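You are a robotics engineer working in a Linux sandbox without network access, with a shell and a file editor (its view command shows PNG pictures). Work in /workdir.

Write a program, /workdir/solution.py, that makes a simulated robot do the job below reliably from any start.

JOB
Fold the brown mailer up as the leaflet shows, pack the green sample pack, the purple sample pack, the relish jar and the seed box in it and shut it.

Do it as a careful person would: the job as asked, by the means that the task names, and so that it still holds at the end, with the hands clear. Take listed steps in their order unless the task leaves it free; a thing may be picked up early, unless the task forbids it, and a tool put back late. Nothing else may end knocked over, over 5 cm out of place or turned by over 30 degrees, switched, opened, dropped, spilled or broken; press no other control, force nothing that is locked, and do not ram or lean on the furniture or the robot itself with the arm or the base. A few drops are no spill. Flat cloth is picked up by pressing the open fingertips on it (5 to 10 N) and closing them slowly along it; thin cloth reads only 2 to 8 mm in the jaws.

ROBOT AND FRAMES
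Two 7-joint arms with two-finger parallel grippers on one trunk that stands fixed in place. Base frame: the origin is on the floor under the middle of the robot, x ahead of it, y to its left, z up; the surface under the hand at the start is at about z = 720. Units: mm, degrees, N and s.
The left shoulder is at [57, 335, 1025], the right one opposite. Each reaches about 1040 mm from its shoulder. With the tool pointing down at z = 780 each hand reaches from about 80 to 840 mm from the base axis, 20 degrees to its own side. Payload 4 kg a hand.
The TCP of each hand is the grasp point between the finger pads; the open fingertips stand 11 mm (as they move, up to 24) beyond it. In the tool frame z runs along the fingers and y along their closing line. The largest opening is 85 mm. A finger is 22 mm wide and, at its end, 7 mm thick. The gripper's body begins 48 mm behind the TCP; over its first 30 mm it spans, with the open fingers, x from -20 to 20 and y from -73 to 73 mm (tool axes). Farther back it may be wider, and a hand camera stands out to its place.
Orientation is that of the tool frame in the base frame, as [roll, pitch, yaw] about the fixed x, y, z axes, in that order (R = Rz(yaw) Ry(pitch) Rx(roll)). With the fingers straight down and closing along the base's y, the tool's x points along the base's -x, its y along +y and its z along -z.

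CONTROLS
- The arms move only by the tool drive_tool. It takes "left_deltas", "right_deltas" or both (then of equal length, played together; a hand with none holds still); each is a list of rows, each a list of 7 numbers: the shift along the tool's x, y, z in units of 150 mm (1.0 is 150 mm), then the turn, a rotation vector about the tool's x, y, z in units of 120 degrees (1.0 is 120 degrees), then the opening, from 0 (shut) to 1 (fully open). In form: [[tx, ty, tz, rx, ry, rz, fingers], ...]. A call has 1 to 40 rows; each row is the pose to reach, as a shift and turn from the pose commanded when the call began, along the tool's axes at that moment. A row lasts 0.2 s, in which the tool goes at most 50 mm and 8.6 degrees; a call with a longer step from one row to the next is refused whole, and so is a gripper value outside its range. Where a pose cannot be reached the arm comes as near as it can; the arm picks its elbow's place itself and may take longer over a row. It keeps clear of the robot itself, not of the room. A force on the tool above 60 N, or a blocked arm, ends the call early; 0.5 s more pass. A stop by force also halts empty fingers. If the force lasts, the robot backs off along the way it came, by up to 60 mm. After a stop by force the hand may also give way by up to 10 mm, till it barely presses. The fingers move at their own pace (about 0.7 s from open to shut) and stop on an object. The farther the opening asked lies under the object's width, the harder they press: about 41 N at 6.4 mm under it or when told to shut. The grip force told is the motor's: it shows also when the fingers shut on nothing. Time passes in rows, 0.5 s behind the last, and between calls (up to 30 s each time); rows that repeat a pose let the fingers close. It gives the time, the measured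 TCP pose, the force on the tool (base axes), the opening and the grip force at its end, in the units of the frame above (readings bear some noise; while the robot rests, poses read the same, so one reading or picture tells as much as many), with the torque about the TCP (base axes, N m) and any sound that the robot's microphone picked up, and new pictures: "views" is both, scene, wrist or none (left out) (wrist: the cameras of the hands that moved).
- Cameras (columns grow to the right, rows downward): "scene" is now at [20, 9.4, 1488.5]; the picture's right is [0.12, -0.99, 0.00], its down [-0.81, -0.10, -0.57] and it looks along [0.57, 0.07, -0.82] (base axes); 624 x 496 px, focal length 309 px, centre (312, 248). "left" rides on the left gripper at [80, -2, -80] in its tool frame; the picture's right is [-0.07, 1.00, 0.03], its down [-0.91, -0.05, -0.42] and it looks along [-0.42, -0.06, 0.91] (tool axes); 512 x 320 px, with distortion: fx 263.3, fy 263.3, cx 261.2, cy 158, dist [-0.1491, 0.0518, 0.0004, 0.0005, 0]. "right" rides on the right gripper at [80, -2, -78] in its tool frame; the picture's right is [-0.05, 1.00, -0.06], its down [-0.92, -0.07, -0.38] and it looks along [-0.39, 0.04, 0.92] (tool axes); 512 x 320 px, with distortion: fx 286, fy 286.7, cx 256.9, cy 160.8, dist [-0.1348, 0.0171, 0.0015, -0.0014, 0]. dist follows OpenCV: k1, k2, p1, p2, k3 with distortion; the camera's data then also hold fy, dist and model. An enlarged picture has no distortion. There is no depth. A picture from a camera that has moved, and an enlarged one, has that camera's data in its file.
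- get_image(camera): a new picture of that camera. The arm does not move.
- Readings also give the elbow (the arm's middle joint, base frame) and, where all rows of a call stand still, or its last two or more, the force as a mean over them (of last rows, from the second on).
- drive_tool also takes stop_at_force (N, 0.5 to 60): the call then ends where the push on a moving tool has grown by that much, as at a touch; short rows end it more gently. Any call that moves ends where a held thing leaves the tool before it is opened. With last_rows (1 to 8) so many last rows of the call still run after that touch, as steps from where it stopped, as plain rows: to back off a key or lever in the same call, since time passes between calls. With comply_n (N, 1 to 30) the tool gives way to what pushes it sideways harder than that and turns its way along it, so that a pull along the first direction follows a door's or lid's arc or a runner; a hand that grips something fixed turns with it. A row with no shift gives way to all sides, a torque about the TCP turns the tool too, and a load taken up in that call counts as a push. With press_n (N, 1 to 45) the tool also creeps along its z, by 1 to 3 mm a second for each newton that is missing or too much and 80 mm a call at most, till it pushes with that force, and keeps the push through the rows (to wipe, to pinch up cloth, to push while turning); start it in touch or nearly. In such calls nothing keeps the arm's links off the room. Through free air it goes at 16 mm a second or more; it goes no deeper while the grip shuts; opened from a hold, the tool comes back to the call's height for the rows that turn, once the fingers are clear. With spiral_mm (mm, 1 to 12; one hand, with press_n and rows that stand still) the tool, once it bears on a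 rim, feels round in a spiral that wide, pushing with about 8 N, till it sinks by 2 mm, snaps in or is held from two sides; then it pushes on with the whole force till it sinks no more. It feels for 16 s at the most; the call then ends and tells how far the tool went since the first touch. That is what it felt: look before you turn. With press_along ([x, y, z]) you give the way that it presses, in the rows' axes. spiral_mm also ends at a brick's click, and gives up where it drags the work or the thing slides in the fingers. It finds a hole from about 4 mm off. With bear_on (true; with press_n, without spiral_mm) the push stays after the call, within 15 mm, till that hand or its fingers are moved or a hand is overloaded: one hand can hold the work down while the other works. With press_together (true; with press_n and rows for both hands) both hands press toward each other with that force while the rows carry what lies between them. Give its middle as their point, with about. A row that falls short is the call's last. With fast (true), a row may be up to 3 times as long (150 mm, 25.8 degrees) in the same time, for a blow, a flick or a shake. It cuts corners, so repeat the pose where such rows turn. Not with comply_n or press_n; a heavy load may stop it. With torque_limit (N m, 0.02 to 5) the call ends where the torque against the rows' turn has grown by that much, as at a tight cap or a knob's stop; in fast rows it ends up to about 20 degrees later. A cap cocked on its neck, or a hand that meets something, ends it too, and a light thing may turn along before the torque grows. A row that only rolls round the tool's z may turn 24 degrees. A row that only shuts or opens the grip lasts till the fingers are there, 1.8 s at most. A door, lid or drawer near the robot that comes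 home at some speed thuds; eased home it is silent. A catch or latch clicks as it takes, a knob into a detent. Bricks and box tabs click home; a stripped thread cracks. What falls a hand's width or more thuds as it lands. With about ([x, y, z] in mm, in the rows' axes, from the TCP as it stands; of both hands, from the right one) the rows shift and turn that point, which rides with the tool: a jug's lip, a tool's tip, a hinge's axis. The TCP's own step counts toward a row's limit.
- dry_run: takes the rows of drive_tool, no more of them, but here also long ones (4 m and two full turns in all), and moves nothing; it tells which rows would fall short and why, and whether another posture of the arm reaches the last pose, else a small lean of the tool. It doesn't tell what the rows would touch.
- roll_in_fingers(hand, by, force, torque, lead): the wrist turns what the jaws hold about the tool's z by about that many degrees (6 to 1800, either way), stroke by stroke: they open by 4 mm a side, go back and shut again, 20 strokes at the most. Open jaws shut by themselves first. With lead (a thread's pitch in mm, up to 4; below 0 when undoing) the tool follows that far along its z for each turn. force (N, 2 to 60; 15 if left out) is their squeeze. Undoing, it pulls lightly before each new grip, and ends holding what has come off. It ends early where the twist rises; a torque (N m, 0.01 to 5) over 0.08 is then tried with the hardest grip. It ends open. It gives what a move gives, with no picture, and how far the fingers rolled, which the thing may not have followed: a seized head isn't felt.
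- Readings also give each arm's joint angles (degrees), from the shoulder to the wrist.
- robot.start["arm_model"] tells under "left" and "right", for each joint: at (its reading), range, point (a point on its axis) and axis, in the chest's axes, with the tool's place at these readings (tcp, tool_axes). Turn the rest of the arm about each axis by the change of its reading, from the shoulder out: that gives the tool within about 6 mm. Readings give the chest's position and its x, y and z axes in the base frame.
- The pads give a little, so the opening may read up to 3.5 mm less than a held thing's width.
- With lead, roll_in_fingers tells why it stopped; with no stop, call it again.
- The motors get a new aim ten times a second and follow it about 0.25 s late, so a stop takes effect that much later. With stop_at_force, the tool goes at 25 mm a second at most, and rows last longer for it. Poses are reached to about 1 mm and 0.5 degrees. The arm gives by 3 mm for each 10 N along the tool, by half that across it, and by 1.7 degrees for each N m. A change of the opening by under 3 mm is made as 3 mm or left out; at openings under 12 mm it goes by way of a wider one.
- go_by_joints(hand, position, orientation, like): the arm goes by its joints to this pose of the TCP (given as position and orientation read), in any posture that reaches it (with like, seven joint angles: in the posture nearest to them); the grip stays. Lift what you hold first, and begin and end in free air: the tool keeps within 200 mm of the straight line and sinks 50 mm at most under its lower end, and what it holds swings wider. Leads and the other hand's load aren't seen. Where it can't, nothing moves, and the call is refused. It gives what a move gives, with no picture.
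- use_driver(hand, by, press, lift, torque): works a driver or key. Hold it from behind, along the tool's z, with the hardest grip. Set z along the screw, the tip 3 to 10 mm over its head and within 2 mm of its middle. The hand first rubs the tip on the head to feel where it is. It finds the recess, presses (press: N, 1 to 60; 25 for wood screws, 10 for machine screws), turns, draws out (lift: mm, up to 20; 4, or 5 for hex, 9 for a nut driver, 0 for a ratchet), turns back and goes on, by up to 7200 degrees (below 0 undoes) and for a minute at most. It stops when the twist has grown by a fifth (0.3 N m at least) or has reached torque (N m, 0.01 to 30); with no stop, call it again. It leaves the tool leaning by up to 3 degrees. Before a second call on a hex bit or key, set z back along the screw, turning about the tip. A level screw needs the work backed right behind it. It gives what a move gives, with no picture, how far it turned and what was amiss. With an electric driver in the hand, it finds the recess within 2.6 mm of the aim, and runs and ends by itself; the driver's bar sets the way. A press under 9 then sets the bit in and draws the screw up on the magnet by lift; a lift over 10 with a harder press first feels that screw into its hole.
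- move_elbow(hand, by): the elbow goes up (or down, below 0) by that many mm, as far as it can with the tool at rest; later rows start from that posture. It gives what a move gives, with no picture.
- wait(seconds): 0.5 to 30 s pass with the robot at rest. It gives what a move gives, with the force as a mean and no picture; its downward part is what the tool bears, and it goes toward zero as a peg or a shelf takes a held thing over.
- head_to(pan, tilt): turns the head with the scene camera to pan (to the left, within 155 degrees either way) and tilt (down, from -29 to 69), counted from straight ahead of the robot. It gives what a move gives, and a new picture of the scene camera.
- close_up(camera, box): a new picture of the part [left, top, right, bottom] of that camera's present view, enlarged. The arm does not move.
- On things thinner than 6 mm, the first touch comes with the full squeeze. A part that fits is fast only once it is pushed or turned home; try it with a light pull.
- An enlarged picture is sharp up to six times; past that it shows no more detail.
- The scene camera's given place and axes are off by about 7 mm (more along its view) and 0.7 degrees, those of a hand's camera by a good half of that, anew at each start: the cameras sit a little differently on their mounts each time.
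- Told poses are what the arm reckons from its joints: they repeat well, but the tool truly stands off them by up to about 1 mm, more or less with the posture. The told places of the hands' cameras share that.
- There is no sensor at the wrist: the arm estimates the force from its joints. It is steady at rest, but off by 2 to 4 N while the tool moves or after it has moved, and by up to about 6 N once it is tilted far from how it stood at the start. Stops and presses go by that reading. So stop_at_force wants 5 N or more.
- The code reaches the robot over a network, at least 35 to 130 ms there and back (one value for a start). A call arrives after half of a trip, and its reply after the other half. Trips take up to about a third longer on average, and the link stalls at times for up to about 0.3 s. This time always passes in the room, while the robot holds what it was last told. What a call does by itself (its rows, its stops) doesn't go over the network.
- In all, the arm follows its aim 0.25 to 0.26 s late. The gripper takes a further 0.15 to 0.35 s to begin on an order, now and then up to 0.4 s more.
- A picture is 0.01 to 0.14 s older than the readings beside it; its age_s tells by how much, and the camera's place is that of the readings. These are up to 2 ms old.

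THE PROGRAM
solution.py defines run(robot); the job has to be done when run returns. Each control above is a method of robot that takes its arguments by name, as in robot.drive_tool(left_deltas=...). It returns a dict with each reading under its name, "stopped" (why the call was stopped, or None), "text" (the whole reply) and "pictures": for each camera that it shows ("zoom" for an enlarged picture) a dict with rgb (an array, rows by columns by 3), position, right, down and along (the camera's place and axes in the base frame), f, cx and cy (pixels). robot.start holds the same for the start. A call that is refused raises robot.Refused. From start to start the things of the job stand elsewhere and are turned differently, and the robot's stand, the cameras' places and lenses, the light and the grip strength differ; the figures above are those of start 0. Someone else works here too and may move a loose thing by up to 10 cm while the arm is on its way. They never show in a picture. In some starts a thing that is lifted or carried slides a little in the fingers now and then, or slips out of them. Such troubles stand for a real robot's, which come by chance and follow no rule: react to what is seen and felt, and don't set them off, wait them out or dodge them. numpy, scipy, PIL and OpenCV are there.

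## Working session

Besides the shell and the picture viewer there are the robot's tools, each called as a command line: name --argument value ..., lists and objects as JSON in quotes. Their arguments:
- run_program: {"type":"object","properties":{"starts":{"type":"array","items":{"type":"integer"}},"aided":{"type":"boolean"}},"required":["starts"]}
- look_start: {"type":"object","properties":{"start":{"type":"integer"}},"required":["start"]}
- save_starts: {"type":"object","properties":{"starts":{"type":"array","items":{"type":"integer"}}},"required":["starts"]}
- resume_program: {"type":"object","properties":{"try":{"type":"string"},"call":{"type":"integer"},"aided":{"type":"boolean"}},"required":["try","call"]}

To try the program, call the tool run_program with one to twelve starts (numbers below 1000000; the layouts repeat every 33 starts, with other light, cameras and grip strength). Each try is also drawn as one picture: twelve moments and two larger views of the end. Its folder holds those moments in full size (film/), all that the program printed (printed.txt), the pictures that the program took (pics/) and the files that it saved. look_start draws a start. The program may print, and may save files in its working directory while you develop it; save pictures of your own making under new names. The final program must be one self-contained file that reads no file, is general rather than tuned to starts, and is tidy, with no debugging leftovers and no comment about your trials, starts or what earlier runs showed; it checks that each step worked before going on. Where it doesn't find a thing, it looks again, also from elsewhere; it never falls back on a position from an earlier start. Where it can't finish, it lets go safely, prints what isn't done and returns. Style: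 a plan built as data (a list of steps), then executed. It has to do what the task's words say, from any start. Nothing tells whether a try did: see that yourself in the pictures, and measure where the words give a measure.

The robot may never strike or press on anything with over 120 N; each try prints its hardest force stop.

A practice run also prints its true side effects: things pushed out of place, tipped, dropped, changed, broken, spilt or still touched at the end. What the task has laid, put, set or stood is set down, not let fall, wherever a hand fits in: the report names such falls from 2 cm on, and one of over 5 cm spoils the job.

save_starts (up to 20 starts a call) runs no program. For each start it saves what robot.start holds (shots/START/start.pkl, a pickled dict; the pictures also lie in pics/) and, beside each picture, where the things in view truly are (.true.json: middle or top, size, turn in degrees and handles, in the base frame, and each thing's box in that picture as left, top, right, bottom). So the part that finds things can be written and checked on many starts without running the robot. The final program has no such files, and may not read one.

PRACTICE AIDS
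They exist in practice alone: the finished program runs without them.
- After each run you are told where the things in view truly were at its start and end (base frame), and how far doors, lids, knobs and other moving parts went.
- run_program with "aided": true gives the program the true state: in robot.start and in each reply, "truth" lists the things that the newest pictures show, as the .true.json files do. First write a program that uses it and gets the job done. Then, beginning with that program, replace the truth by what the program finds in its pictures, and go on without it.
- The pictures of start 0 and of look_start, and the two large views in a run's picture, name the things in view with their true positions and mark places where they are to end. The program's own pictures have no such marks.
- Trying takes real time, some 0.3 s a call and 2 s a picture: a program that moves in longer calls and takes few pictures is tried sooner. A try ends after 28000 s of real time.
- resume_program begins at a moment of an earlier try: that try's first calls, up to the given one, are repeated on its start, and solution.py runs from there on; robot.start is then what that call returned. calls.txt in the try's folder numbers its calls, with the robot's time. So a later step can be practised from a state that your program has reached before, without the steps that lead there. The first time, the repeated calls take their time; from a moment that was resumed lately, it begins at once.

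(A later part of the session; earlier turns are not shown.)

View /tmp/m.png

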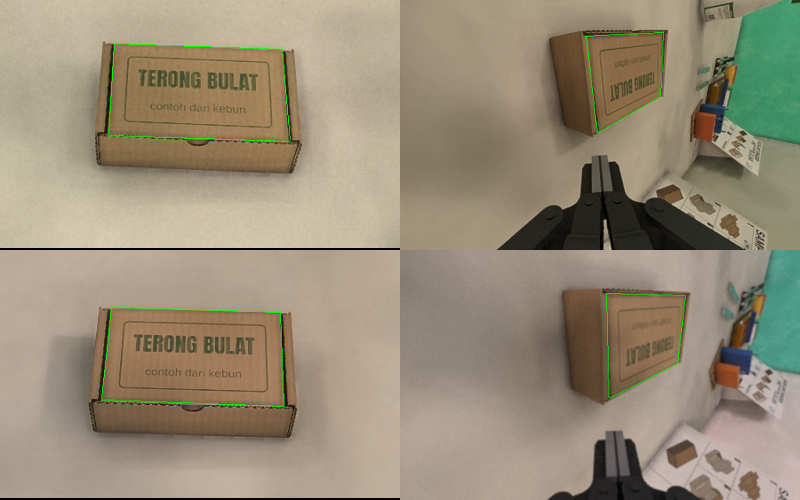

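```bash
cd /workdir && wc -l src/*.py && cat src/7_plan.py
```

```text
  264 src/1_rig.py
  107 src/2_model.py
  260 src/3_see.py
  184 src/4_job.py
  377 src/5_fold.py
  190 src/6_goods.py
  133 src/7_plan.py
 1515 total
# ---------------------------------------------------------------------------------------------------- checks
# A check looks at the work and tells how far it is amiss: 0 is right, and up to 1 will do after the last try.

EAR_RANGE, UPRIGHT = (70, 115), (82, 100)
SIDE_PANELS = ("outer wall", "wall top", "inner wall")


def set_aside(job, name):
    job.find(name)
    return in_the_way(job, name) / 30


def lies_at(job, spot):
    job.locate()
    goal = getattr(job, spot)
    off = math.dist(apply(job.M, MIDDLE), apply(goal, MIDDLE))
    return max(0, off / 14 - 1, abs(wrap(yaw_of(job.M) - yaw_of(goal))) / 5 - 1)


def folded(job, ranges, also=(), more_views=()):
    """ranges gives the angles that some panels should have; also names others that may have moved."""
    job.locate([*ranges, *also], more_views)
    return max(max(0, low - job.angles[name], job.angles[name] - high) for name, (low, high) in ranges.items()) / 6


def side_locked(job, hand):
    names = [f"{hand} {panel}" for panel in SIDE_PANELS]
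    if folded(job, {names[0]: UPRIGHT}):
        job.locked.discard(hand)
        job.locate(names)
    elif hand in job.locked:
        job.angles.update(dict.fromkeys(names + ["front wall", "back wall", f"{hand} front ear", f"{hand} back ear"], 90.0))
        return 0
    return math.inf


def packed(job, name):
    """A thing that has slipped into the box should be taken once more and set in its place."""
    job.locate()
    return int(name not in job.stowed) if job.in_box(job.find(name).point) else math.inf


def lid_shut(job):
    """A lid that stands ajar hardly shows from above, so a hand's camera looks at it from the side."""
    if folded(job, {"lid": (60, 95)}, ["tuck flap"]):
        return math.inf
    job.rig.travel({"right": [job.at("right", (150, 40, 120), (45, 0), 180)]}, 0)
    from_the_side = job.view("right")
    job.rig.go_home()
    return folded(job, {"lid": (84, 95)}, ["tuck flap"], [from_the_side])


# ---------------------------------------------------------------------------------------------------- the plan

# act and check are each a function with its arguments. A step without a check raises Trouble by itself.
Step = namedtuple("Step", "what act check tries", defaults=(None, 3))

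PLAN = [
    Step("find the mailer", (find_mailer,)),
    Step("find the goods", (find_goods,)),
    *[Step(f"clear the {name} out of the way", (park, name), (set_aside, name), 5) for name in GOODS],
    Step("turn the blank's front to the robot", (steer,), (lies_at, "work_spot"), 6),
    Step("raise the front wall", (raise_front,),
         (folded, {"front wall": (80, 105)}, ["left front ear", "right front ear"])),
    Step("draw the blank near", (slide_to, "near_spot"), (lies_at, "near_spot")),
    Step("crease the tuck flap", (crease_tuck,), (folded, {"tuck flap": (14, 80)})),
    Step("raise the back wall", (raise_back,), (folded, {"back wall": (77, 100)}, ["left back ear", "right back ear"])),
    Step("slide the mailer back", (slide_to, "work_spot"), (lies_at, "work_spot")),
    *[Step(f"fold the {hand} ears in", (fold_ears, hand),
           (folded, {f"{hand} back ear": EAR_RANGE, f"{hand} front ear": EAR_RANGE}, ["back wall", "front wall"]))
      for hand in HANDS],
    *[Step(f"raise the {hand} side wall", (raise_side, hand),
           (folded, {f"{hand} outer wall": (22, 95)}, [f"{hand} inner wall", "back wall"])) for hand in HANDS],
    *[Step(f"roll the {hand} inner wall in", (roll_side, hand), (side_locked, hand), 4) for hand in HANDS],
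    *[Step(f"pack the {name}", (pack, name), (packed, name), 5) for name in GOODS],
    *[Step(f"fold the {hand} wing of the lid", (fold_wing, hand), (folded, {f"{hand} lid wing": (88, 115)}))
      for hand in HANDS],
    Step("tuck the flap in and shut the lid", (shut_lid,), (lid_shut,)),
]


def let_go(job):
    """Sets down what a hand carries, frees the card, and draws both hands up and home."""
    rig = job.rig
    if job.load and rig.squeeze(job.load[0].hand) > 1.5:
        hand = job.load[0].hand
        with contextlib.suppress(Trouble):
            drop = rig.tip(hand)[2] - job.table - PACKING[job.load[1].name].height
            rig.drive({hand: [frame(-drop * Z) @ rig.aim[hand]]}, step=4, touch=8)
    job.load = None
    for hand in HANDS:
        if rig.aim[hand] is HOME[hand]:
            continue
        with contextlib.suppress(Trouble):
            if rig.opening(hand) > 1.2:
                rig.set_jaws(hand, max(26, rig.opening(hand) + 6))
            rig.drive({hand: [rig.aim[hand] @ frame(-70 * Z)]}, step=15)
            rig.drive({hand: [frame(max(0, job.table + 240 - rig.tip(hand)[2]) * Z) @ rig.aim[hand]]})
    with contextlib.suppress(Trouble):
        rig.go_home()


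def carry_out(job, step):
    """Tries a step till its check is content. Tells whether the work can go on."""
    for job.retries in range(step.tries):
        amiss = math.inf
        try:
            step.act[0](job, *step.act[1:])
            job.rig.go_home()
            amiss = 0
        except Trouble as trouble:
            print(f"Trying to {step.what}: {trouble}")
            let_go(job)
        if step.check:
            try:
                amiss = step.check[0](job, *step.check[1:])
            except Trouble as trouble:
                print(f"After trying to {step.what}: {trouble}")
                let_go(job)
                amiss = math.inf
        if amiss == 0:
            break
    return amiss <= 1


def run(robot):
    job = Job(robot)
    for number, step in enumerate(PLAN):
        if not carry_out(job, step):
            let_go(job)
            print("Not done: " + "; ".join(left.what for left in PLAN[number:]) + ".")
            return
    print("The mailer is folded, packed and shut.")
```

```bash
cd /workdir && cat src/4_job.py
```

```text
# ---------------------------------------------------------------------------------------------------- looking

ROUGH_TABLE = 720.0
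HEAD_TILT = 52
MAILER_ZONE = np.array([(x, y, 0) for x in (-265, 265) for y in (-150, 305)])
HANDY_SPOT, NEAR_X = np.array([505.0, -20]), 425.0
GOOD_MATCH = 0.42


class Job:
    """What is known of the work: the mailer's frame M and its panels' angles, the goods and the table."""

    def __init__(self, robot):
        self.rig = Rig(robot)
        self.sizes = {camera: picture["rgb"].shape[1::-1] for camera, picture in robot.start["pictures"].items()}
        self.mounts = {camera: np.zeros(6) for camera in self.sizes}
        self.M, self.angles = place((600, 0, ROUGH_TABLE), 0), dict(FLAT)
        self.things, self.locked, self.stowed, self.retries = {}, set(), set(), 0
        self.whole_scene = self.map = self.work_spot = self.near_spot = self.load = None

    @property
    def table(self):
        return self.M[2, 3]

    def mailer(self, names=PANELS):
        return mailer_solids(self.M, self.angles, names)

    def at(self, hand, tip, lean, roll, opening=0.0, push=None):
        """The tool pose with the fingertips at tip, in the mailer's frame mirrored so that +x is the hand's own side.

        lean is outward and toward the lid. roll 0 has the camera toward the lid, 90 inward and 180 to the front.
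        With push, it is the fingertips' foremost corner in that direction that comes to lie at tip.
        """
        along = unit([-tan(lean[0]), -tan(lean[1]), -1])
        camera = rotation(swing_to(along)) @ [-sin(roll), cos(roll), 0]
        tip, mirror = np.array(tip, float), np.array([SIDE[hand], 1, 1])
        if push is not None:
            tip -= push * (FINGER_HALF_WIDTH * abs(push @ camera) + FINGER_THICKNESS * abs(push @ np.cross(along, camera)))
        return self.M @ tool_pose(tip * mirror, along * mirror, camera * mirror, opening)

    def view(self, camera, points=None):
        """A new picture without distortion; that of the scene camera can be enlarged to some points."""
        box = [0, 0, *self.sizes[camera]]
        if points is not None:
            pixels = np.clip(self.whole_scene.project([np.asarray(points)])[0], 0, self.sizes[camera])
            box = [*pixels.min(axis=0), *pixels.max(axis=0)]
        reply = self.rig.call("close_up", camera=camera, box=[int(side) for side in box])
        return View(reply["pictures"]["zoom"], camera, self.mounts[camera])

    def view_around(self, point, reach):
        return self.view("scene", point + block(2 * reach[0], 2 * reach[1], 0))

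    def turn_head(self, pan):
        self.rig.call("head_to", pan=pan, tilt=HEAD_TILT)
        self.whole_scene = self.view("scene")

    def seek_mailer(self):
        """Searches the table for the mailer, ahead and then to either side."""
        for pan in (0, 35, -35):
            self.turn_head(pan)
            view = self.whole_scene.balance(self.mailer())
            match, point, yaw = search(view, view.card, lambda p, yaw: mailer_solids(place(p, yaw), self.angles),
                                       (600 * cos(pan), 600 * sin(pan), self.table), (300, 420), range(0, 360, 4), 5.0)
            if match > 0.55:
                self.M = place(point, yaw)
                return
        raise Trouble("the mailer is not in sight")

    def locate(self, panels=(), more_views=()):
        """Measures where the mailer lies and the angles of some of its panels."""
        for _ in range(3):
            views = [v.balance(self.mailer()) for v in (self.view("scene", apply(self.M, MAILER_ZONE)), *more_views)]
            M, angles = self.M, dict(self.angles)
            for _ in range(2):
                for name in panels:
                    angles[name] = panel_angle(views, M, angles, name)
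                M, angles, on_edge = fit_mailer(views[:1], M, angles)
            if on_edge > 0.55:
                self.M, self.angles = M, angles
                return
            self.seek_mailer()
        raise Trouble("the mailer's shape is not the expected one")

    def look_for(self, name, view, near, reach):
        """That one of the goods if the view shows it within reach of a point, else None."""
        others = [thing for thing in self.things.values() if thing.name != name]
        screens = self.mailer(["front wall"] if self.locked else [])
        thing = find_thing(view, name, near, reach, others, screens)
        return thing if thing.match > GOOD_MATCH else None

    def lookouts(self, name):
        """Views in which to look for one of the goods, each with the part of the table that it serves."""
        if name in self.things:
            last = self.things[name]
            view = self.view_around(last.point, (200, 200))
            yield view.balance(self.mailer() + last.solids()), last.point, (130, 130)
        middle = np.array([660, 0, self.table])
        yield self.view_around(middle, (380, 540)).balance(self.mailer()), middle, (360, 520)
        for hand, x in itertools.product(HANDS, (720, 480)):
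            point = np.array([x, -SIDE[hand] * 170, self.table])
            self.rig.travel({hand: [leaning(point + 310 * Z, 0, -20, FULL_OPENING)]}, FULL_OPENING)
            view = self.view(hand)
            self.rig.go_home()
            yield view.balance(self.mailer() + [point + block(100, 100, 0)]), point + 130 * X, (150, 300)

    def find(self, name):
        for view, near, reach in self.lookouts(name):
            thing = self.look_for(name, view, near, reach)
            if thing:
                foot = self.table + CARD * self.in_box(thing.point)
                self.things[name] = thing._replace(point=np.array([*thing.point[:2], foot]))
                return self.things[name]
        raise Trouble(f"the {name} is not in sight")

    def in_box(self, point):
        return bool(np.all(np.abs(within(self.M, point)[:2]) < (92, 56)))


def find_mailer(job):
    """Finds the blank, feels how high it lies, and sets the three cameras right by their views of it."""
    rig = job.rig
    rig.drive({hand: [frame((*T[:2, 3], HOME[hand][2, 3]), T[:3, :3])] for hand, T in rig.aim.items()})
    for hand in HANDS:
        rig.reset_arm(hand)
    job.seek_mailer()
    middle = apply(job.M, MIDDLE)
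    hand = "left" if middle[1] > 0 else "right"

    def finger(height):
        return leaning(middle + height * Z, 110 * SIDE[hand], 0, 0)

    rig.travel({hand: [finger(180), finger(25)]}, 0)
    if not rig.drive({hand: [finger(-25)]}, step=2, touch=6):
        raise Trouble("the table was not felt")
    job.M[2, 3] = rig.tip(hand)[2] - CARD
    rig.drive({hand: [finger(180)]})
    views = []
    for turn in (130, -50):
        spots = {h: np.array([min(middle[0], 620), np.clip(middle[1], -140, 140) - 165 * side, job.table + 170])
                 for h, side in SIDE.items()}
        poses = {h: [leaning(p, bearing(p - SHOULDER[h]) + SIDE[h] * turn, 0, FULL_OPENING)] for h, p in spots.items()}
        if not views:
            rig.travel({hand: poses[hand]})
        rig.travel(poses, FULL_OPENING)
        views += [job.view(h) for h in HANDS]
    rig.go_home()
    views.append(job.view_around(middle, (260, 260)))
    mounts, M, on_edge = calibrate([view.balance(job.mailer()) for view in views], job.M)
    if on_edge < 0.7:
        raise Trouble("the cameras do not agree on the blank")
    job.mounts, job.M = mounts, M


def find_goods(job):
    """Finds the goods and maps the table round them. The two yellow ones are told apart by trying either first."""
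    view, near, reach = next(job.lookouts(None))
    trials, names = [], list(GOODS)
    for order in (names, names[:2] + names[:1:-1]):
        found = []
        for name in order:
            found.append(find_thing(view, name, near, reach, found))
        trials.append(found)
    best = max(trials, key=lambda found: sum(thing.match for thing in found))
    job.things = {thing.name: thing for thing in best if thing.match > GOOD_MATCH}
    known = job.mailer() + [(job.things.get(name) or job.find(name)).bulk() for name in GOODS]
    job.map = TableMap(job.view_around(near, (440, 600)).balance(job.mailer()), apply(job.M, MIDDLE), known)
    choose_work_spot(job)


def choose_work_spot(job):
    """Picks the place for folding: handy for both arms, on the table top, and with the wrists off other things."""
    clutter = cKDTree(job.map.clutter)

    def cost(spot):
        M = place((*spot, job.table), -90)
        corners = apply(M, [(x, y, 0) for x in (-245, 245) for y in (NEAR_X - spot[0], 0)] + [(45, -95, 0)])
        middle, *wrists = clutter.query(apply(M, [MIDDLE, (-400, -70, 0), (400, -70, 0)]))[0]
        return (3 * np.maximum(0, 50 - job.map.value(job.map.room, corners)).sum() + 3 * max(0, 265 - middle)
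                + np.maximum(0, 140 - np.array(wrists)).sum() + 0.3 * math.dist(spot, HANDY_SPOT))

    x, y = min((HANDY_SPOT + shift for shift in itertools.product((-20, -10, 0), range(-50, 51, 10))), key=cost)
    job.work_spot, job.near_spot = place((x, y, job.table), -90), place((NEAR_X, y, job.table), -90)
```

```bash
cd /workdir && cat src/3_see.py
```

```text
# ---------------------------------------------------------------------------------------------------- pictures

def filled(outlines, shape):
    mask = np.zeros(shape, np.uint8)
    for corners in outlines:
        cv2.fillConvexPoly(mask, cv2.convexHull(np.round(corners * 16).astype(np.int32)), 1, shift=4)
    return mask


def distance_from(mask):
    return cv2.distanceTransform((mask == 0).astype(np.uint8), cv2.DIST_L2, 5)


def sample(image, pixels, outside=0.0):
    return cv2.remap(image, pixels.astype(np.float32), None, cv2.INTER_LINEAR, borderValue=outside)


class View:
    """A picture with its camera. mount is how that camera truly sits against its told pose."""

    def __init__(self, picture, camera, mount):
        self.camera, self.mount = camera, mount
        self.told = frame(picture["position"], np.column_stack([picture[k] for k in ("right", "down", "along")]))
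        self.focus, self.centre = picture["f"], np.array([picture["cx"], picture["cy"]])
        self.logs = np.log(cv2.GaussianBlur(picture["rgb"].astype(np.float32), (0, 0), 0.8) + 8)
        self.shape = self.logs.shape[:2]

    def pose(self, mount=None):
        mount = self.mount if mount is None else mount
        return self.told @ frame(mount[:3], rotation(mount[3:]))

    def project(self, solids, mount=None):
        inverse = np.linalg.inv(self.pose(mount))
        seen = [apply(inverse, points) for points in solids]
        return [self.centre + self.focus * p[..., :2] / np.maximum(p[..., 2:], 20) for p in seen]

    def cover(self, solids):
        return filled(self.project(solids), self.shape) > 0

    def balance(self, solids):
        """Counts all colours from that of the table, which is taken from around these solids."""
        cover = self.cover(solids)
        around = ~cover & (distance_from(cover) < 60)
        table = np.median(self.logs[around if around.any() else ~around], axis=0)
        red, green, blue = np.moveaxis(self.logs - table, -1, 0)
        self.yellow, self.gold, self.green = (red + green) / 2 - blue, green - blue, green - red
        self.dark = -(red + green + blue) / 3
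        level = np.clip(np.median(self.yellow[cover]) / 2 if cover.any() else 0, 0.12, 0.22)
        self.card = np.clip((self.yellow / level - 1) / 0.8, -1, 1).astype(np.float32)
        flutes = cv2.morphologyEx(self.dark, cv2.MORPH_TOPHAT, np.ones((1, 7), np.uint8))
        self.cut = cv2.GaussianBlur(np.clip(flutes / 0.14, 0, 1), (0, 0), 1.2)
        return self


def table_grid(middle, reach, cell):
    steps = [np.arange(-(r // cell), r // cell + 1) * cell for r in reach]
    return np.stack(np.meshgrid(*steps, [0.0], indexing="ij"), -1)[:, :, 0] + middle


def search(view, evidence, solids_at, near, reach, yaws, cell, clutter=None):
    """Where, within reach of a point on the table, a shape's outline matches best: (match from 0 to 1, point, yaw).

    evidence runs from -1 to 1 and should be high inside the outline; clutter should be low just outside it.
    """
    eye, best = view.pose()[:3, 3], (0.0, np.array(near, float), yaws[0])
    for _ in range(2):
        spot, matches = best[1], []
        shadows = [[((eye + (s - eye) * (spot[2] - eye[2]) / (s[:, 2:] - eye[2]) - spot) / cell)[:, 1::-1]
                    for s in solids_at(spot, yaw)] for yaw in yaws]
        half = int(max(np.abs(s).max() for shadow in shadows for s in shadow)) + 6
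        grid = table_grid(near, np.add(reach, half * cell), cell)
        pixels = view.project([grid])[0]
        inner, outer = sample(evidence, pixels), sample(evidence if clutter is None else clutter, pixels)
        for yaw, shadow in zip(yaws, shadows):
            inside = filled([s + half for s in shadow], (2 * half + 1,) * 2) > 0
            means = [cv2.matchTemplate(image, (mask / mask.sum()).astype(np.float32), cv2.TM_CCORR)
                     for image, mask in ((inner, inside), (outer, ~inside & (distance_from(inside) <= 4)))]
            _, match, _, (column, row) = cv2.minMaxLoc((means[0] - means[1]) / 2)
            matches.append((match, grid[row + half, column + half], yaw))
        best = max(matches, key=lambda m: m[0])
    return best


def rim(outlines, shape):
    """Marks along the outer rim of some outlines: the two corners that each lies between, its share, its normal."""
    marks, first = [], 0
    for corners in outlines:
        hull = cv2.convexHull(corners.astype(np.float32), returnPoints=False)[:, 0]
        for a, b in zip(hull, np.roll(hull, -1)):
            side = corners[b] - corners[a]
            length = np.linalg.norm(side)
            count = min(int(length / 3 + 0.7), 200)
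            marks += [(first + a, first + b, (k + 0.5) / count, side[1] / length, -side[0] / length)
                      for k in range(count)]
        first += len(corners)
    marks = np.array(marks).reshape(-1, 5)
    beyond = on_rim(marks, outlines)[:, None] + marks[:, None, 3:] * np.array([[1.5], [3], [6]])
    return marks[sample(filled(outlines, shape).astype(np.float32), beyond, 1.0).max(axis=1) < 0.5]


def on_rim(marks, outlines):
    corners = np.vstack(outlines)
    return corners[marks[:, 0].astype(int)] * (1 - marks[:, 2:3]) + corners[marks[:, 1].astype(int)] * marks[:, 2:3]


def fit(sights, guess, spread, reaches=(14, 9, 5, 4, 4)):
    """Adjusts values till the outlines that they give lie on the edges seen. Returns them and the share that does.

    A sight is an evidence picture with the function that draws the outlines in it. spread is how far each value
    may be expected to lie from the guess.
    """
    guess, spread = np.array(guess, float), np.array(spread, float)
    values, on_edge = guess.copy(), 0.0
    for reach in reaches:
        slopes, misses, steps = [], [], np.arange(-reach, reach, 0.125)
        for evidence, draw in sights:
            outlines = draw(values)
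            marks = rim(outlines, evidence.shape)
            if not len(marks):
                continue
            points, normals = on_rim(marks, outlines), marks[:, 3:]
            profiles = np.cumsum(sample(evidence, points[:, None] + normals[:, None] * steps[:, None]), axis=1)
            misses.append(np.where(profiles.max(axis=1) > 1, steps[profiles.argmax(axis=1)], reach))
            slopes.append(np.column_stack([((on_rim(marks, draw(values + nudge)) - points) * normals).sum(axis=1) * 100
                                           for nudge in np.diag(spread / 100)]))
        if not slopes:
            break
        slopes, misses = np.vstack(slopes), np.concatenate(misses)
        weights = found = np.abs(misses) < reach - 0.5
        for scale in (reach / 2, reach / 4, 1.0, 1.0):
            weighted = slopes.T * weights * 0.3
            change = np.linalg.solve(weighted @ slopes + np.eye(len(guess)),
                                     weighted @ misses - (values - guess) / spread)
            left = misses - slopes @ change
            weights = found / (1 + (left / scale) ** 2) ** 2
        values, on_edge = values + change * spread, float(np.mean(found & (np.abs(left) < 2)))
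    return values, on_edge


def calibrate(views, M):
    """How the cameras truly sit on their mounts and where the flat blank lies, from several views of it."""
    cameras = sorted({view.camera for view in views})
    spread = [20, 20, 3] + [s * (1 if camera == "scene" else 0.6) for camera in cameras for s in (4, 4, 6, .4, .4, .4)]

    def sight(view):
        first = 3 + 6 * cameras.index(view.camera)
        return view.card, lambda p: view.project(mailer_solids(place((*p[:2], M[2, 3]), p[2]), FLAT), p[first:first + 6])

    values, on_edge = fit([sight(view) for view in views], [*M[:2, 3], yaw_of(M)] + [0] * 6 * len(cameras), spread,
                          reaches=(40, 28, 20, 12, 6, 4, 4))
    return dict(zip(cameras, values[3:].reshape(-1, 6))), place((*values[:2], M[2, 3]), values[2]), on_edge


def fit_mailer(views, M, angles):
    """The mailer's frame that suits the views, with small changes to the angles of the panels that stand free."""
    free = ["tuck flap"] if angles["tuck flap"] else []
    if angles["back wall"] > 20:
        boxed = any(angles[f"{hand} outer wall"] >= 80 for hand in HANDS)
        free = ["lid" if boxed else "back wall", "tuck flap"] + [f"{hand} lid wing" for hand in HANDS]
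    for hand in HANDS:
        if 10 < angles[f"{hand} outer wall"] < 80:
            free += [f"{hand} outer wall", f"{hand} inner wall"]

    def state(p):
        return place((*p[:2], M[2, 3]), p[2]), {**angles, **dict(zip(free, p[3:]))}

    values, on_edge = fit([(view.card, lambda p, view=view: view.project(mailer_solids(*state(p)))) for view in views],
                          [*M[:2, 3], yaw_of(M)] + [angles[name] for name in free], [8, 8, 4] + [4] * len(free))
    return (*state(values), on_edge)


def panel_angle(views, M, angles, name):
    """The angle of one panel at which the outline holds the most card and its cut edge lies on dark flutes."""
    corners = [(*corner, CARD / 2) for corner in PANELS[name].cut]
    cut = np.array([p for a, b in zip(corners, corners[1:]) for p in np.linspace(a, b, int(math.dist(a, b)))])

    def agreement(angle):
        trial = {**angles, name: angle}
        total = -0.5 * abs(angle - angles[name])
        for view in views:
            total += view.card[view.cover(mailer_solids(M, trial))].sum()
            if corners:
                total += 5 * sample(view.cut, view.project([apply(panel_frames(M, trial)[name], cut[None])])[0]).sum()
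        return total

    low, high = (-66, 132) if name.endswith(("ear", "wing")) else (0, 93) if name == "lid" else (0, 120)
    rough = max(range(low, high + 1, 3), key=agreement)
    return float(max(range(max(low, rough - 2), min(high, rough + 2) + 1), key=agreement))


def find_thing(view, name, near, reach, others=(), screens=()):
    """The best likeness of one of the goods within reach of a point. others are left aside; screens may hide it."""
    kind, hidden = GOODS[name], view.cover(screens)
    taken = distance_from(view.cover([other.body() for other in others])) <= 2

    def likeness(paleness):
        colour = np.clip(kind.colour(view) + paleness, -1, 1)
        clutter = np.maximum(colour, np.clip(np.minimum((view.dark - 0.7) / 0.2, -2 * view.card), -1, 0))
        colour[hidden], clutter[hidden] = 0.002, -0.75
        colour[taken] = clutter[taken] = -1
        return (*search(view, colour, lambda p, yaw: Thing(name, p, yaw, kind.width, kind.height, 0).solids(), near,
                        reach, range(0, 180, 15) if kind.length else [0], 3.0, clutter), colour)

    match, point, yaw, evidence = max(map(likeness, (0, 0.6)), key=lambda found: found[0])

    def thing(p):
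        return Thing(name, np.array([*p[:2], near[2]]), *p[2:], match)

    values, _ = fit([(evidence, lambda p: view.project(thing(p).solids()))],
                    [*point[:2], yaw, kind.width, kind.height], [6, 6, 12, 2, 1.2])
    return thing(values)


class TableMap:
    """The table from above: the room that is free round each cell, and where other things stand on it."""

    CELL = 5.0

    def __init__(self, view, start, known):
        self.grid = table_grid((620, 0, start[2]), (440, 640), self.CELL)
        colours = cv2.GaussianBlur(np.dstack([view.dark, 2 * view.yellow, 2 * view.green]), (0, 0), 0.8)
        edges = np.sqrt((cv2.Sobel(colours, -1, 1, 0) ** 2 + cv2.Sobel(colours, -1, 0, 1) ** 2).sum(axis=-1)) / 8
        edges[distance_from(view.cover(known)) <= 6] = 0
        edges = sample(cv2.dilate(edges, np.ones((3, 3), np.uint8)), view.project([self.grid])[0], 1.0)
        # Edges that nowhere lead away from the known things are those of their shadows.
        marks = cv2.connectedComponents((edges > 0.05).astype(np.uint8))[1]
        busy = np.isin(marks, marks[(marks > 0) & (self.distance_from(known) > 55)])
        faint = (edges > 0.03) & (distance_from(self.patch(busy, start)) * self.CELL < 35)
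        beyond = self.beyond_rims(faint, np.vstack(known))
        top = self.patch(busy | beyond, start)
        self.room = distance_from(busy | beyond) * self.CELL * top
        self.clutter = self.grid[busy & (filled([np.argwhere(top)[:, ::-1]], top.shape) > 0)]

    def patch(self, busy, start):
        """The free cells that are joined to the start by more than a narrow gap."""
        patches = cv2.connectedComponents((distance_from(busy) * self.CELL > 20).astype(np.uint8))[1]
        return patches == self.value(patches, start)

    def beyond_rims(self, edges, points):
        """The cells beyond the table's front and sides: long straight edges that have all the points on one side."""
        beyond = np.zeros_like(edges)
        lines = cv2.HoughLines(edges.astype(np.uint8), 1, math.radians(0.5), int(420 / self.CELL))
        for offset, angle in [] if lines is None else lines[:, 0]:
            for sign in (-1, 1):
                outward = sign * np.array([math.cos(angle), math.sin(angle)])
                if outward[1] < 0.5 and (self.cells(points) @ outward).max() < sign * offset + 4:
                    beyond |= self.cells(self.grid) @ outward > sign * offset
        return beyond

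    def cells(self, points):
        return ((np.asarray(points) - self.grid[0, 0]) / self.CELL)[..., 1::-1]

    def value(self, layer, points):
        column, row = np.clip(np.round(self.cells(points)), 0, np.array(layer.shape[::-1]) - 1).astype(int).T
        return layer[row, column]

    def distance_from(self, solids):
        return distance_from(filled([self.cells(solid) for solid in solids], self.grid.shape[:2])) * self.CELL
```

```bash
cd /workdir && cat src/5_fold.py
```

```text
# ---------------------------------------------------------------------------------------------------- moving the mailer

NOTCH_PAIRS = [((161.5, -73), (-102.5, 227)), ((-161.5, -73), (102.5, 227)),
               ((161.5, -73), (-161.5, 73)), ((-161.5, -73), (161.5, 73))]
MOST_SLANT = 62


def reaching(hand, tip):
    """The most upright direction of the fingers with which that hand reaches a point, and its lean."""
    outward = unit((tip - SHOULDER[hand]) * [1, 1, 0])
    for lean in range(70):
        along = sin(lean) * outward - cos(lean) * Z
        if np.linalg.norm(tip - (WRIST_BEHIND_TCP + tip_reach(0)) * along - SHOULDER[hand]) < 712:
            break
    return along, lean


def standing(hand, point):
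    """The pose with the lowest corner of the shut fingers at this point."""
    along, camera = reaching(hand, point)[0], SIDE[hand] * Y
    rise = np.abs(tool_pose(point, along, camera, 0)[2, :2]) @ (FINGER_HALF_WIDTH, FINGER_THICKNESS)
    return tool_pose(point + rise * Z, along, camera, 0)


def steering(job, swing):
    """The frames that the blank goes through as its middle slides to the work spot's and it then turns by swing."""
    start, end = apply(job.M, MIDDLE), apply(job.work_spot, MIDDLE)
    moves = [frame(p) for p in np.linspace(start, end, 6)]
    moves += [place(end, a) for a in np.linspace(0, swing, int(abs(swing) / 6) + 2)[1:]]
    return [T @ frame(-start) @ job.M for T in moves]


def steer(job):
    """One stroke toward the work spot, with a fingertip in each of two opposite notches of the flat blank."""
    rig, wanted, options = job.rig, wrap(yaw_of(job.work_spot) - yaw_of(job.M)), []
    for pair in NOTCH_PAIRS:
        notches = dict(zip(HANDS, sorted(((*p, 0) for p in pair), key=lambda p: -apply(job.M, p)[1])))
        slant = bearing(apply(job.M, notches["left"]) - apply(job.M, notches["right"])) - 90
        swing = np.clip(slant + wanted, -MOST_SLANT, MOST_SLANT) - slant
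        lean = max(reaching(hand, apply(job.M, p))[1] for hand, p in notches.items())
        strain = max(0, abs(slant) - MOST_SLANT) + max(0, lean - 30)
        options.append((abs(wanted - swing) + 10 * strain + lean / 10, swing, notches))
    _, swing, notches = min(options, key=lambda option: option[0])

    def fingers(*stations):
        return {hand: [standing(hand, apply(M, p) + height * Z) for M, height in stations] for hand, p in notches.items()}

    frames = steering(job, swing)
    rig.travel(fingers((job.M, 90), (job.M, 12)), 0)
    rig.drive(fingers((job.M, 5), *[(M, -3) for M in [job.M] * 2 + frames + frames[-1:]]), step=16)
    job.M = frames[-1]
    rig.drive(fingers((job.M, 90)))


def front_grip(job, hand, height, forward=0, lean=22):
    return job.at(hand, (42, -56.5 - forward, height), (lean, 0), 90, CARD)


@contextlib.contextmanager
def front_wall_held(job, hand, height=26, bear=8, lean=22):
    """The hand grips the standing front wall and bears it down on the table; this gives the pose in which it does."""
    def grip(z, forward=0):
        return front_grip(job, hand, z, forward, lean)

    rig = job.rig
    rig.travel({hand: [grip(130, 40), grip(72, 30), grip(70, 6), grip(height, 5)]}, 26)
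    rig.drive({hand: [(grip(height), 0)]})
    if not 1.2 < rig.opening(hand) < 6:
        raise Trouble("the front wall is not in the fingers")
    rig.drive({hand: [grip(height - bear)]}, step=4)
    yield rig.aim[hand]
    rig.drive({hand: [grip(height)]}, step=4)
    rig.set_jaws(hand, 26)
    rig.drive({hand: [grip(height + 3, 6), grip(70, 6), grip(72, 30), grip(130, 50)]})


def slide_to(job, spot):
    """Slides the mailer by its front wall to the near spot or the work spot."""
    with front_wall_held(job, "right", bear=0):
        job.M = getattr(job, spot).copy()
        job.rig.drive({"right": [front_grip(job, "right", 26)]}, step=10, spin=3)


# ---------------------------------------------------------------------------------------------------- folding

GIVE_PER_NEWTON = 0.65
SETTING_TIME = 7


class Press(namedtuple("Press", "point lean roll force")):
    """The left hand's fingertips holding the flat card down at a point."""

    def over(self, job, *heights):
        return [job.at("left", (*self.point, z), self.lean, self.roll) for z in heights]

    def down(self, job):
        return job.at("left", (*self.point, CARD - self.force * GIVE_PER_NEWTON), self.lean, self.roll, push=-Z)


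def pry(job, hand, hinge, outward, length, roll, press, top, holding):
    """Lifts a flat panel by pushing a fingertip against its cut edge and swinging that up about the hinge.

    press is how far the finger aims past the edge. The other hand, in the pose holding, braces against the push.
    """
    rig, other, hinge, outward = job.rig, OTHER[hand], np.array([*hinge, 0.0]), np.array([*outward, 0.0])
    press += 2 * job.retries

    def edge(angle, beyond=0, offset=0):
        tip = hinge + (length + beyond) * (cos(angle) * outward + sin(angle) * Z) + offset
        return job.at(hand, tip, (0, 0), roll, push=-outward)

    brace = frame(0.65 * press * job.M[:3, :3] @ (outward * [SIDE[hand], 1, 1])) @ holding
    rig.travel({hand: [edge(0, 10, 80 * Z), edge(0, 10, 10 * Z)]}, 0)
    rig.drive({hand: [edge(0, 7, -2.5 * Z)], other: [holding]}, step=7)
    rig.drive({hand: [edge(0, -press, -2.5 * Z)], other: [brace]}, step=4)
    rig.drive({hand: [edge(angle, 0, -press * outward) for angle in range(0, top + 1, 3)]})
    rig.drive({hand: [edge(top - 5, 6), edge(top - 17, 21)], other: [holding]}, step=15)


def raise_front(job, top=165):
    rig, press = job.rig, Press((-15, 25), (33, 0), 180, 41)

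    def under(angle, radius=45):
        inward = np.array([0, sin(angle), cos(angle)])
        tip = np.array([55, -56.5 - radius * cos(angle), CARD / 2 + radius * sin(angle)]) - CARD / 2 * inward
        return job.at("right", tip, (20, np.interp(angle, (20, 110), (0, -15))), 180, push=inward if angle > 70 else Y)

    rig.travel({"left": press.over(job, 100, 14)}, 0)
    if job.angles["front wall"] < 12:
        pry(job, "right", (45, -56.5), (0, -1), 57.5, 180, 21, 45, press.down(job))
    else:
        rig.drive({"left": [press.down(job)]}, step=7)
        rig.travel({"right": [under(45, 130)]}, 0)
    rig.travel({"right": [under(15, 72), under(6, 65)]})
    rig.drive({"right": [under(angle) for angle in np.linspace(8, top, 22)]}, step=8)
    rig.wait(SETTING_TIME)
    rig.drive({"right": [under(angle) for angle in np.linspace(top, 65, 9)] + [under(60, 100)]})
    rig.drive({"left": press.over(job, 0, 12, 40, 100)})


def crease_tuck(job):
    """Bends the tuck flap up a little, so that a fingertip can get under the lid."""
    press = Press((-40, 135), (35, 0), 170, 39)
    job.rig.travel({"left": press.over(job, 100, 14)}, 0)
    pry(job, "right", (45, 224.2), (0, 1), 51.3, 0, 18, 54, press.down(job))
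    job.rig.drive({"left": press.over(job, 0, 12, 40, 100), "right": [frame(80 * Z) @ job.rig.aim["right"]]}, step=20)


def raise_back(job, top=165):
    """Swings the lid and the back wall over from under the tuck flap, then pushes the wall itself further."""
    rig, press = job.rig, Press((145, -25), (45, 0), 170, 31)

    def behind(angle, radius, lean, x=10, proud=0.0):
        inward = np.array([0, -sin(angle), cos(angle)])
        tip = np.array([x, 56.5 + radius * cos(angle), CARD / 2 + radius * sin(angle)]) - proud * inward
        return job.at("right", tip, (15, lean), 0, push=inward if proud or angle > 75 else -Y)

    def on_wall(angle):
        return behind(angle, 45, 23, -10, CARD / 2)

    rig.travel({"left": press.over(job, 100, 14),
                "right": [job.at("right", (220, 270, 130), (15, 0), 0), behind(10, 232, 0), behind(4, 225, 0)]}, 0)
    rig.drive({"left": [press.down(job)], "right": [behind(1, 220, 0)]}, step=8)
    rig.drive({"right": [behind(*s) for s in (
        (1, 210, 0), (8, 203, 0), (16, 198, 5), (30, 191, 10), (45, 190, 15), (60, 192, 15), (75, 194, 15),
        (90, 196, 10), (110, 198, 0), (125, 199, 0), (142, 200, 0))]}, step=14)
    rig.wait(5)
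    rig.drive({"right": [behind(a, 200, lean) for a, lean in ((125, 0), (110, 0), (95, 5), (80, 15), (62, 20))]}, step=30)
    rig.travel({"right": [job.at("right", (0, 150, 40), (15, 20), 0)]})
    rig.drive({"right": [on_wall(angle) for angle in np.linspace(60, top, 15)]}, step=15)
    rig.wait(SETTING_TIME)
    rig.drive({"right": [on_wall(angle) for angle in np.linspace(top, 65, 9)]
               + [job.at("right", (20, 125, 70), (15, 15), 0), job.at("right", (250, 125, 140), (15, 5), 0)]})
    rig.drive({"left": press.over(job, 0, 12, 40, 100)})


def fold_ears(job, hand, top=168):
    """Sweeps the back ear and then the front ear of one side inward."""
    def on_ear(back, angle, radius=38):
        along, inward = np.array([cos(angle), -back * sin(angle), 0]), np.array([-sin(angle), -back * cos(angle), 0])
        lean, roll = ((43, np.interp(angle, (100, top), (-10, -24))), 135) if back > 0 else ((25, 0), 180)
        return job.at(hand, (95, back * 58.5, 26) + radius * along - CARD / 2 * inward, lean, roll, push=inward)

    with front_wall_held(job, OTHER[hand]):
        for end, back in (("back", 1), ("front", -1)):
            now = job.angles[f"{hand} {end} ear"]
            if now >= EAR_RANGE[0]:
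                continue
            start, aside = min(now, -25), job.at(hand, (190, 0, 70), (30, 0), 150)
            job.rig.travel({hand: [aside, on_ear(back, start - 10, 100), on_ear(back, start - 28, 47)]}, 0)
            job.rig.drive({hand: [on_ear(back, angle) for angle in np.linspace(start - 10, top, 21)]}, step=10)
            job.rig.wait(SETTING_TIME if back > 0 else 0.5)
            job.rig.drive({hand: [on_ear(back, angle) for angle in np.linspace(top, 50, 9)] + [aside]}, step=20)


def on_side(job, hand, *stations):
    """The path of the fingers that work on that hand's side wall. A station is x, z, lean and maybe the opening."""
    def station(x, z, lean, opening=0.0):
        return job.at(hand, (x, -8, z), (lean, -6), 180, opening), opening

    return {hand: [station(*numbers) for numbers in stations]}


def raise_side(job, hand):
    """Pries the inner wall up, gets under it and lifts the whole side till it stands."""
    rig = job.rig
    with front_wall_held(job, OTHER[hand]) as holding:
        if job.angles[f"{hand} inner wall"] < 18:
            pry(job, hand, (163.1, -29), (1, 0), 57.4, 150, 17, 54, holding)
            job.angles[f"{hand} inner wall"] = 30.0
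        rig.travel({hand: [pose for pose, _ in on_side(job, hand, (243, 30, 10), (235, 6, 10))[hand]]}, 0)
        rig.drive(on_side(job, hand, (215, 12, 10), (201, 38, 10), (180, 60, 15), (156, 78, 20), (132, 89, 25),
                          (108, 94, 30), (82, 94, 30), (70, 91, 30)), step=12)
        rig.drive(on_side(job, hand, (108, 96, 30), (135, 92, 30), (195, 85, 30)), step=25)


def seat_back(job, hand):
    """Pushes the back wall upright by the lid's wing, so that its ear lies below the side wall's top."""
    def finger(x, y):
        return job.at(hand, (x, y, 122), (45, 0), 170)

    job.rig.travel({hand: [finger(195, 60), finger(180, 125), finger(112, 125)]}, 0)
    job.rig.drive({hand: [finger(112, 44)]}, step=12)
    job.rig.drive({hand: [finger(112, 85), finger(195, 85)]})
    job.angles["back wall"] = 90.0


def crease_wall_top(job, hand):
    """Stands the side wall against the ears and presses its top down over them."""
    job.rig.travel({hand: [pose for pose, _ in on_side(job, hand, (240, 90, 25), (235, 45, 28))[hand]]})
    job.rig.drive(on_side(job, hand, (200, 33, 35), (172, 42, 40), (150, 52, 45), (125, 65, 45), (103, 69, 45)), 20)
    job.rig.drive(on_side(job, hand, (91, 67.5, 45), (88, 60, 38), (88.5, 52, 22)), step=4, spin=4)
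    job.rig.wait(2)
    job.rig.drive(on_side(job, hand, (100, 70, 15), (170, 85, 35)), step=25)
    job.angles[f"{hand} wall top"] = 50.0


def curl_inner_wall(job, hand):
    """Takes the side between the open fingers, and leads the inner wall down into the box and toward the outer one."""
    def astride(inner, outer):
        (x, z), (dx, dz) = np.add(inner, outer) / 2, np.subtract(outer, inner)
        return x, z, -bearing((dx, dz)), math.hypot(dx, dz)

    def scooping(inner, slope):
        """The inner fingertip at a point, closing upward on the wall's top: that lifts the tabs over the base."""
        across = np.array([cos(slope), sin(slope)])
        return astride(inner, inner + np.subtract((100, 60), inner) @ across * across)

    def lead(*stations, **pace):
        job.rig.drive(on_side(job, hand, *stations), **pace)

    lead((195, 110, 40), astride((131, 109), (170, 70)), step=30)
    lead(astride((89, 75), (130, 30)), astride((73, 84), (113, 34)), astride((62, 86), (100, 35)),
         astride((54, 64), (100, 35)), step=12)
    lead(astride((57, 42), (100, 32)), scooping((62, 29), 0), scooping((70, 21), 14), step=5, spin=4)
    for inner in ((79, 23), (86, 25.5), (91, 27.5), (94.5, 28)):
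        lead(scooping(inner, 16))
    lead(astride((86, 30), (104, 30)), step=5, spin=4)


def press_tabs(job, hand):
    """Squeezes the rolled wall, which brings its tabs over their slots, and presses on its top."""
    rig = job.rig
    rig.drive(on_side(job, hand, (94.8, 30, 0, 6)))
    rolled = rig.opening(hand) < 13
    if rolled:
        rig.drive(on_side(job, hand, (94.8, 18, 0, 6)), step=4)
    rig.set_jaws(hand, 30)
    rig.drive({hand: [job.at(hand, (95, -15, 78), (0, -6), 180)]})
    if not rolled:
        raise Trouble("the inner wall does not close on the ears")
    rig.drive(on_side(job, hand, (95, 72, 0)))
    if rig.opening(hand) > 1.5:
        raise Trouble("the side wall sprang open")
    rig.drive(on_side(job, hand, (95, 44 - 2 * job.retries, 0)), step=4)
    rig.drive(on_side(job, hand, (95, 70, 0)), step=6)
    rig.drive({hand: [job.at(hand, (110, -25, 110), (10, -6), 180)]})
    job.angles.update({f"{hand} {panel}": 90.0 for panel in SIDE_PANELS})


def roll_side(job, hand):
    """Rolls the inner wall over the ears and presses it down till its tabs click into the base."""
    rig, clicks = job.rig, job.rig.clicks
    with front_wall_held(job, OTHER[hand], lean=29) as holding:
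        if not job.locked:
            foot = job.M @ frame((0, -56.5, 0))
            rig.drive({OTHER[hand]: [foot @ frame((0, 0, 0), rotation(2.5 * X)) @ np.linalg.inv(foot) @ holding]})
        if job.angles[f"{hand} outer wall"] < UPRIGHT[0]:
            for stage in (crease_wall_top, curl_inner_wall):
                seat_back(job, hand)
                stage(job, hand)
        else:
            rig.travel({hand: [job.at(hand, (150, -25, 120), (10, -6), 180), job.at(hand, (95, -15, 78), (0, -6), 180)]}, 24)
            rig.drive(on_side(job, hand, (94.8, 30, 0, 20)), step=12)
        press_tabs(job, hand)
        if rig.clicks > clicks:
            job.locked.add(hand)


# ---------------------------------------------------------------------------------------------------- the lid

LID_HINGE, LID_LENGTH, TUCK_LENGTH = np.array([56.5, 59.5]), 109.7, 51.3
# As the lid comes down: its angle, that of the tuck flap, and the lean of the hand that leads both.
SHUTTING = np.array([(0, 92, 20), (15, 95, 8), (30, 98, -5), (45, 105, -18), (57, 113, -28), (68, 111, -35)])


def on_lid(lid, height, depth=0.0):
    """(y, z) of the point this far up the lid and this far in front of its middle plane."""
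    return LID_HINGE + height * np.array([-sin(lid), cos(lid)]) - depth * np.array([cos(lid), sin(lid)])


def on_tuck(lid, tuck, radius):
    """(y, z) of the point on the tuck flap's outer face this far from its hinge."""
    return on_lid(lid, LID_LENGTH + radius * cos(tuck) + CARD / 2 * sin(tuck), radius * sin(tuck) - CARD / 2 * cos(tuck))


def fold_wing(job, hand, top=179):
    rig = job.rig

    def on_wing(angle, radius=40):
        along, inward = np.array([cos(angle), -sin(angle), 0]), np.array([-sin(angle), -cos(angle), 0])
        share = np.interp(angle, (40, 150), (0, 1))
        return job.at(hand, (87, 56.5, 113) + radius * along - CARD / 2 * inward, (58, -50 * share), 90 - 18 * share,
                      push=inward)

    aside = job.at(hand, (190, 20, 130), (58, 0), 90)
    with front_wall_held(job, OTHER[hand], WALL_GRIP_OVER_GOODS):
        rig.travel({hand: [aside, job.at(hand, (180, 90, 120), (58, 0), 90), on_wing(-25, 46)]}, 0)
        rig.drive({hand: [on_wing(angle) for angle in np.linspace(-5, top, 22)]}, step=10)
        rig.wait(SETTING_TIME)
        rig.drive({hand: [on_wing(angle) for angle in np.linspace(top, 60, 8)] + [aside]}, step=15)


def fold_tuck(job, top=100):
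    """Bends the tuck flap forward by pressing down on its cut edge."""
    def on_edge(tuck, rise=0):
        y, z = on_tuck(np.interp(tuck, (40, 70), (-3, -1)), tuck, TUCK_LENGTH) + (2, -2)
        return job.at("right", (25, y, z + rise), (15, 0), 180)

    now = job.angles["tuck flap"]
    job.rig.travel({"right": [job.at("right", (170, 0, 270), (20, 0), 170), on_edge(now, 30), on_edge(now, 6)]}, 0)
    job.rig.drive({"right": [on_edge(tuck) for tuck in [*np.linspace(now, top, 12), top]]}, step=10)
    job.rig.drive({"right": [on_edge(tuck) for tuck in np.linspace(top, 45, 5)] + [on_edge(45, 20)]}, step=15)


def shut_lid(job):
    """Leads the lid down with the tuck flap bent between the open fingers, while the left hand backs the box."""
    rig, now = job.rig, job.angles["lid"]

    def cage(lid, tuck, lean, slack=0, back=0):
        front, across, normal = on_tuck(lid, tuck, 38), np.array([cos(lean), -sin(lean)]), np.array([cos(lid), sin(lid)])
        opening = (on_lid(lid, 0, -CARD / 2) - front) @ normal / (across @ normal) + slack
        return job.at("right", (10, *(front + across * opening / 2)), (0, lean), 90, opening) @ frame(-back * Z), opening

    def on_top(lid, lean, opening):
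        tip = on_lid(lid, 80, -CARD / 2) + opening / 2 * np.array([-cos(lean), sin(lean)])
        return job.at("right", (10, *tip), (0, lean), 90, opening), opening

    backing = [job.at("left", point, lean, roll, push=-Y) for point, lean, roll in (
        ((190, -80, 130), (25, 0), 90), ((180, 100, 110), (28, 5), 30), ((90, 100, 65), (40, 25), 15),
        ((15, 75, 33), (55, 41), 15), ((-5, 58.5, 30), (56, 42), 15))]
    lean = np.interp(now, SHUTTING[:, 0], SHUTTING[:, 2])
    with front_wall_held(job, "left", WALL_GRIP_OVER_GOODS) if now < 12 else contextlib.nullcontext():
        if now < 12:
            fold_tuck(job)
        rig.travel({"right": [cage(now, 45, lean - 10, 12, back)[0] for back in (45, 25)]}, 40)
        rig.drive({"right": [cage(now, 50, lean - 8, 10), cage(now, 70, lean - 4, 5), cage(now, 92, lean)]}, 4, 3)
    rig.travel({"left": backing}, 0)
    rig.drive({"right": [cage(*station) for station in SHUTTING if station[0] > min(now, 60)]}, 5, 3)
    rig.drive({"right": [on_top(76, -22, 46), on_top(84, -15, 50), on_top(94, -15, 54)]}, 3, 3)
    rig.wait(10)
    job.angles.update({"lid": 90.0, "tuck flap": 90.0})
    rig.travel({"left": backing[-2:0:-1]})
    rig.drive({"right": [on_top(84, -15, 54), on_top(65, -15, 62)]}, step=5)
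    rig.drive({"right": [frame(70 * Z) @ rig.aim["right"]]})
```

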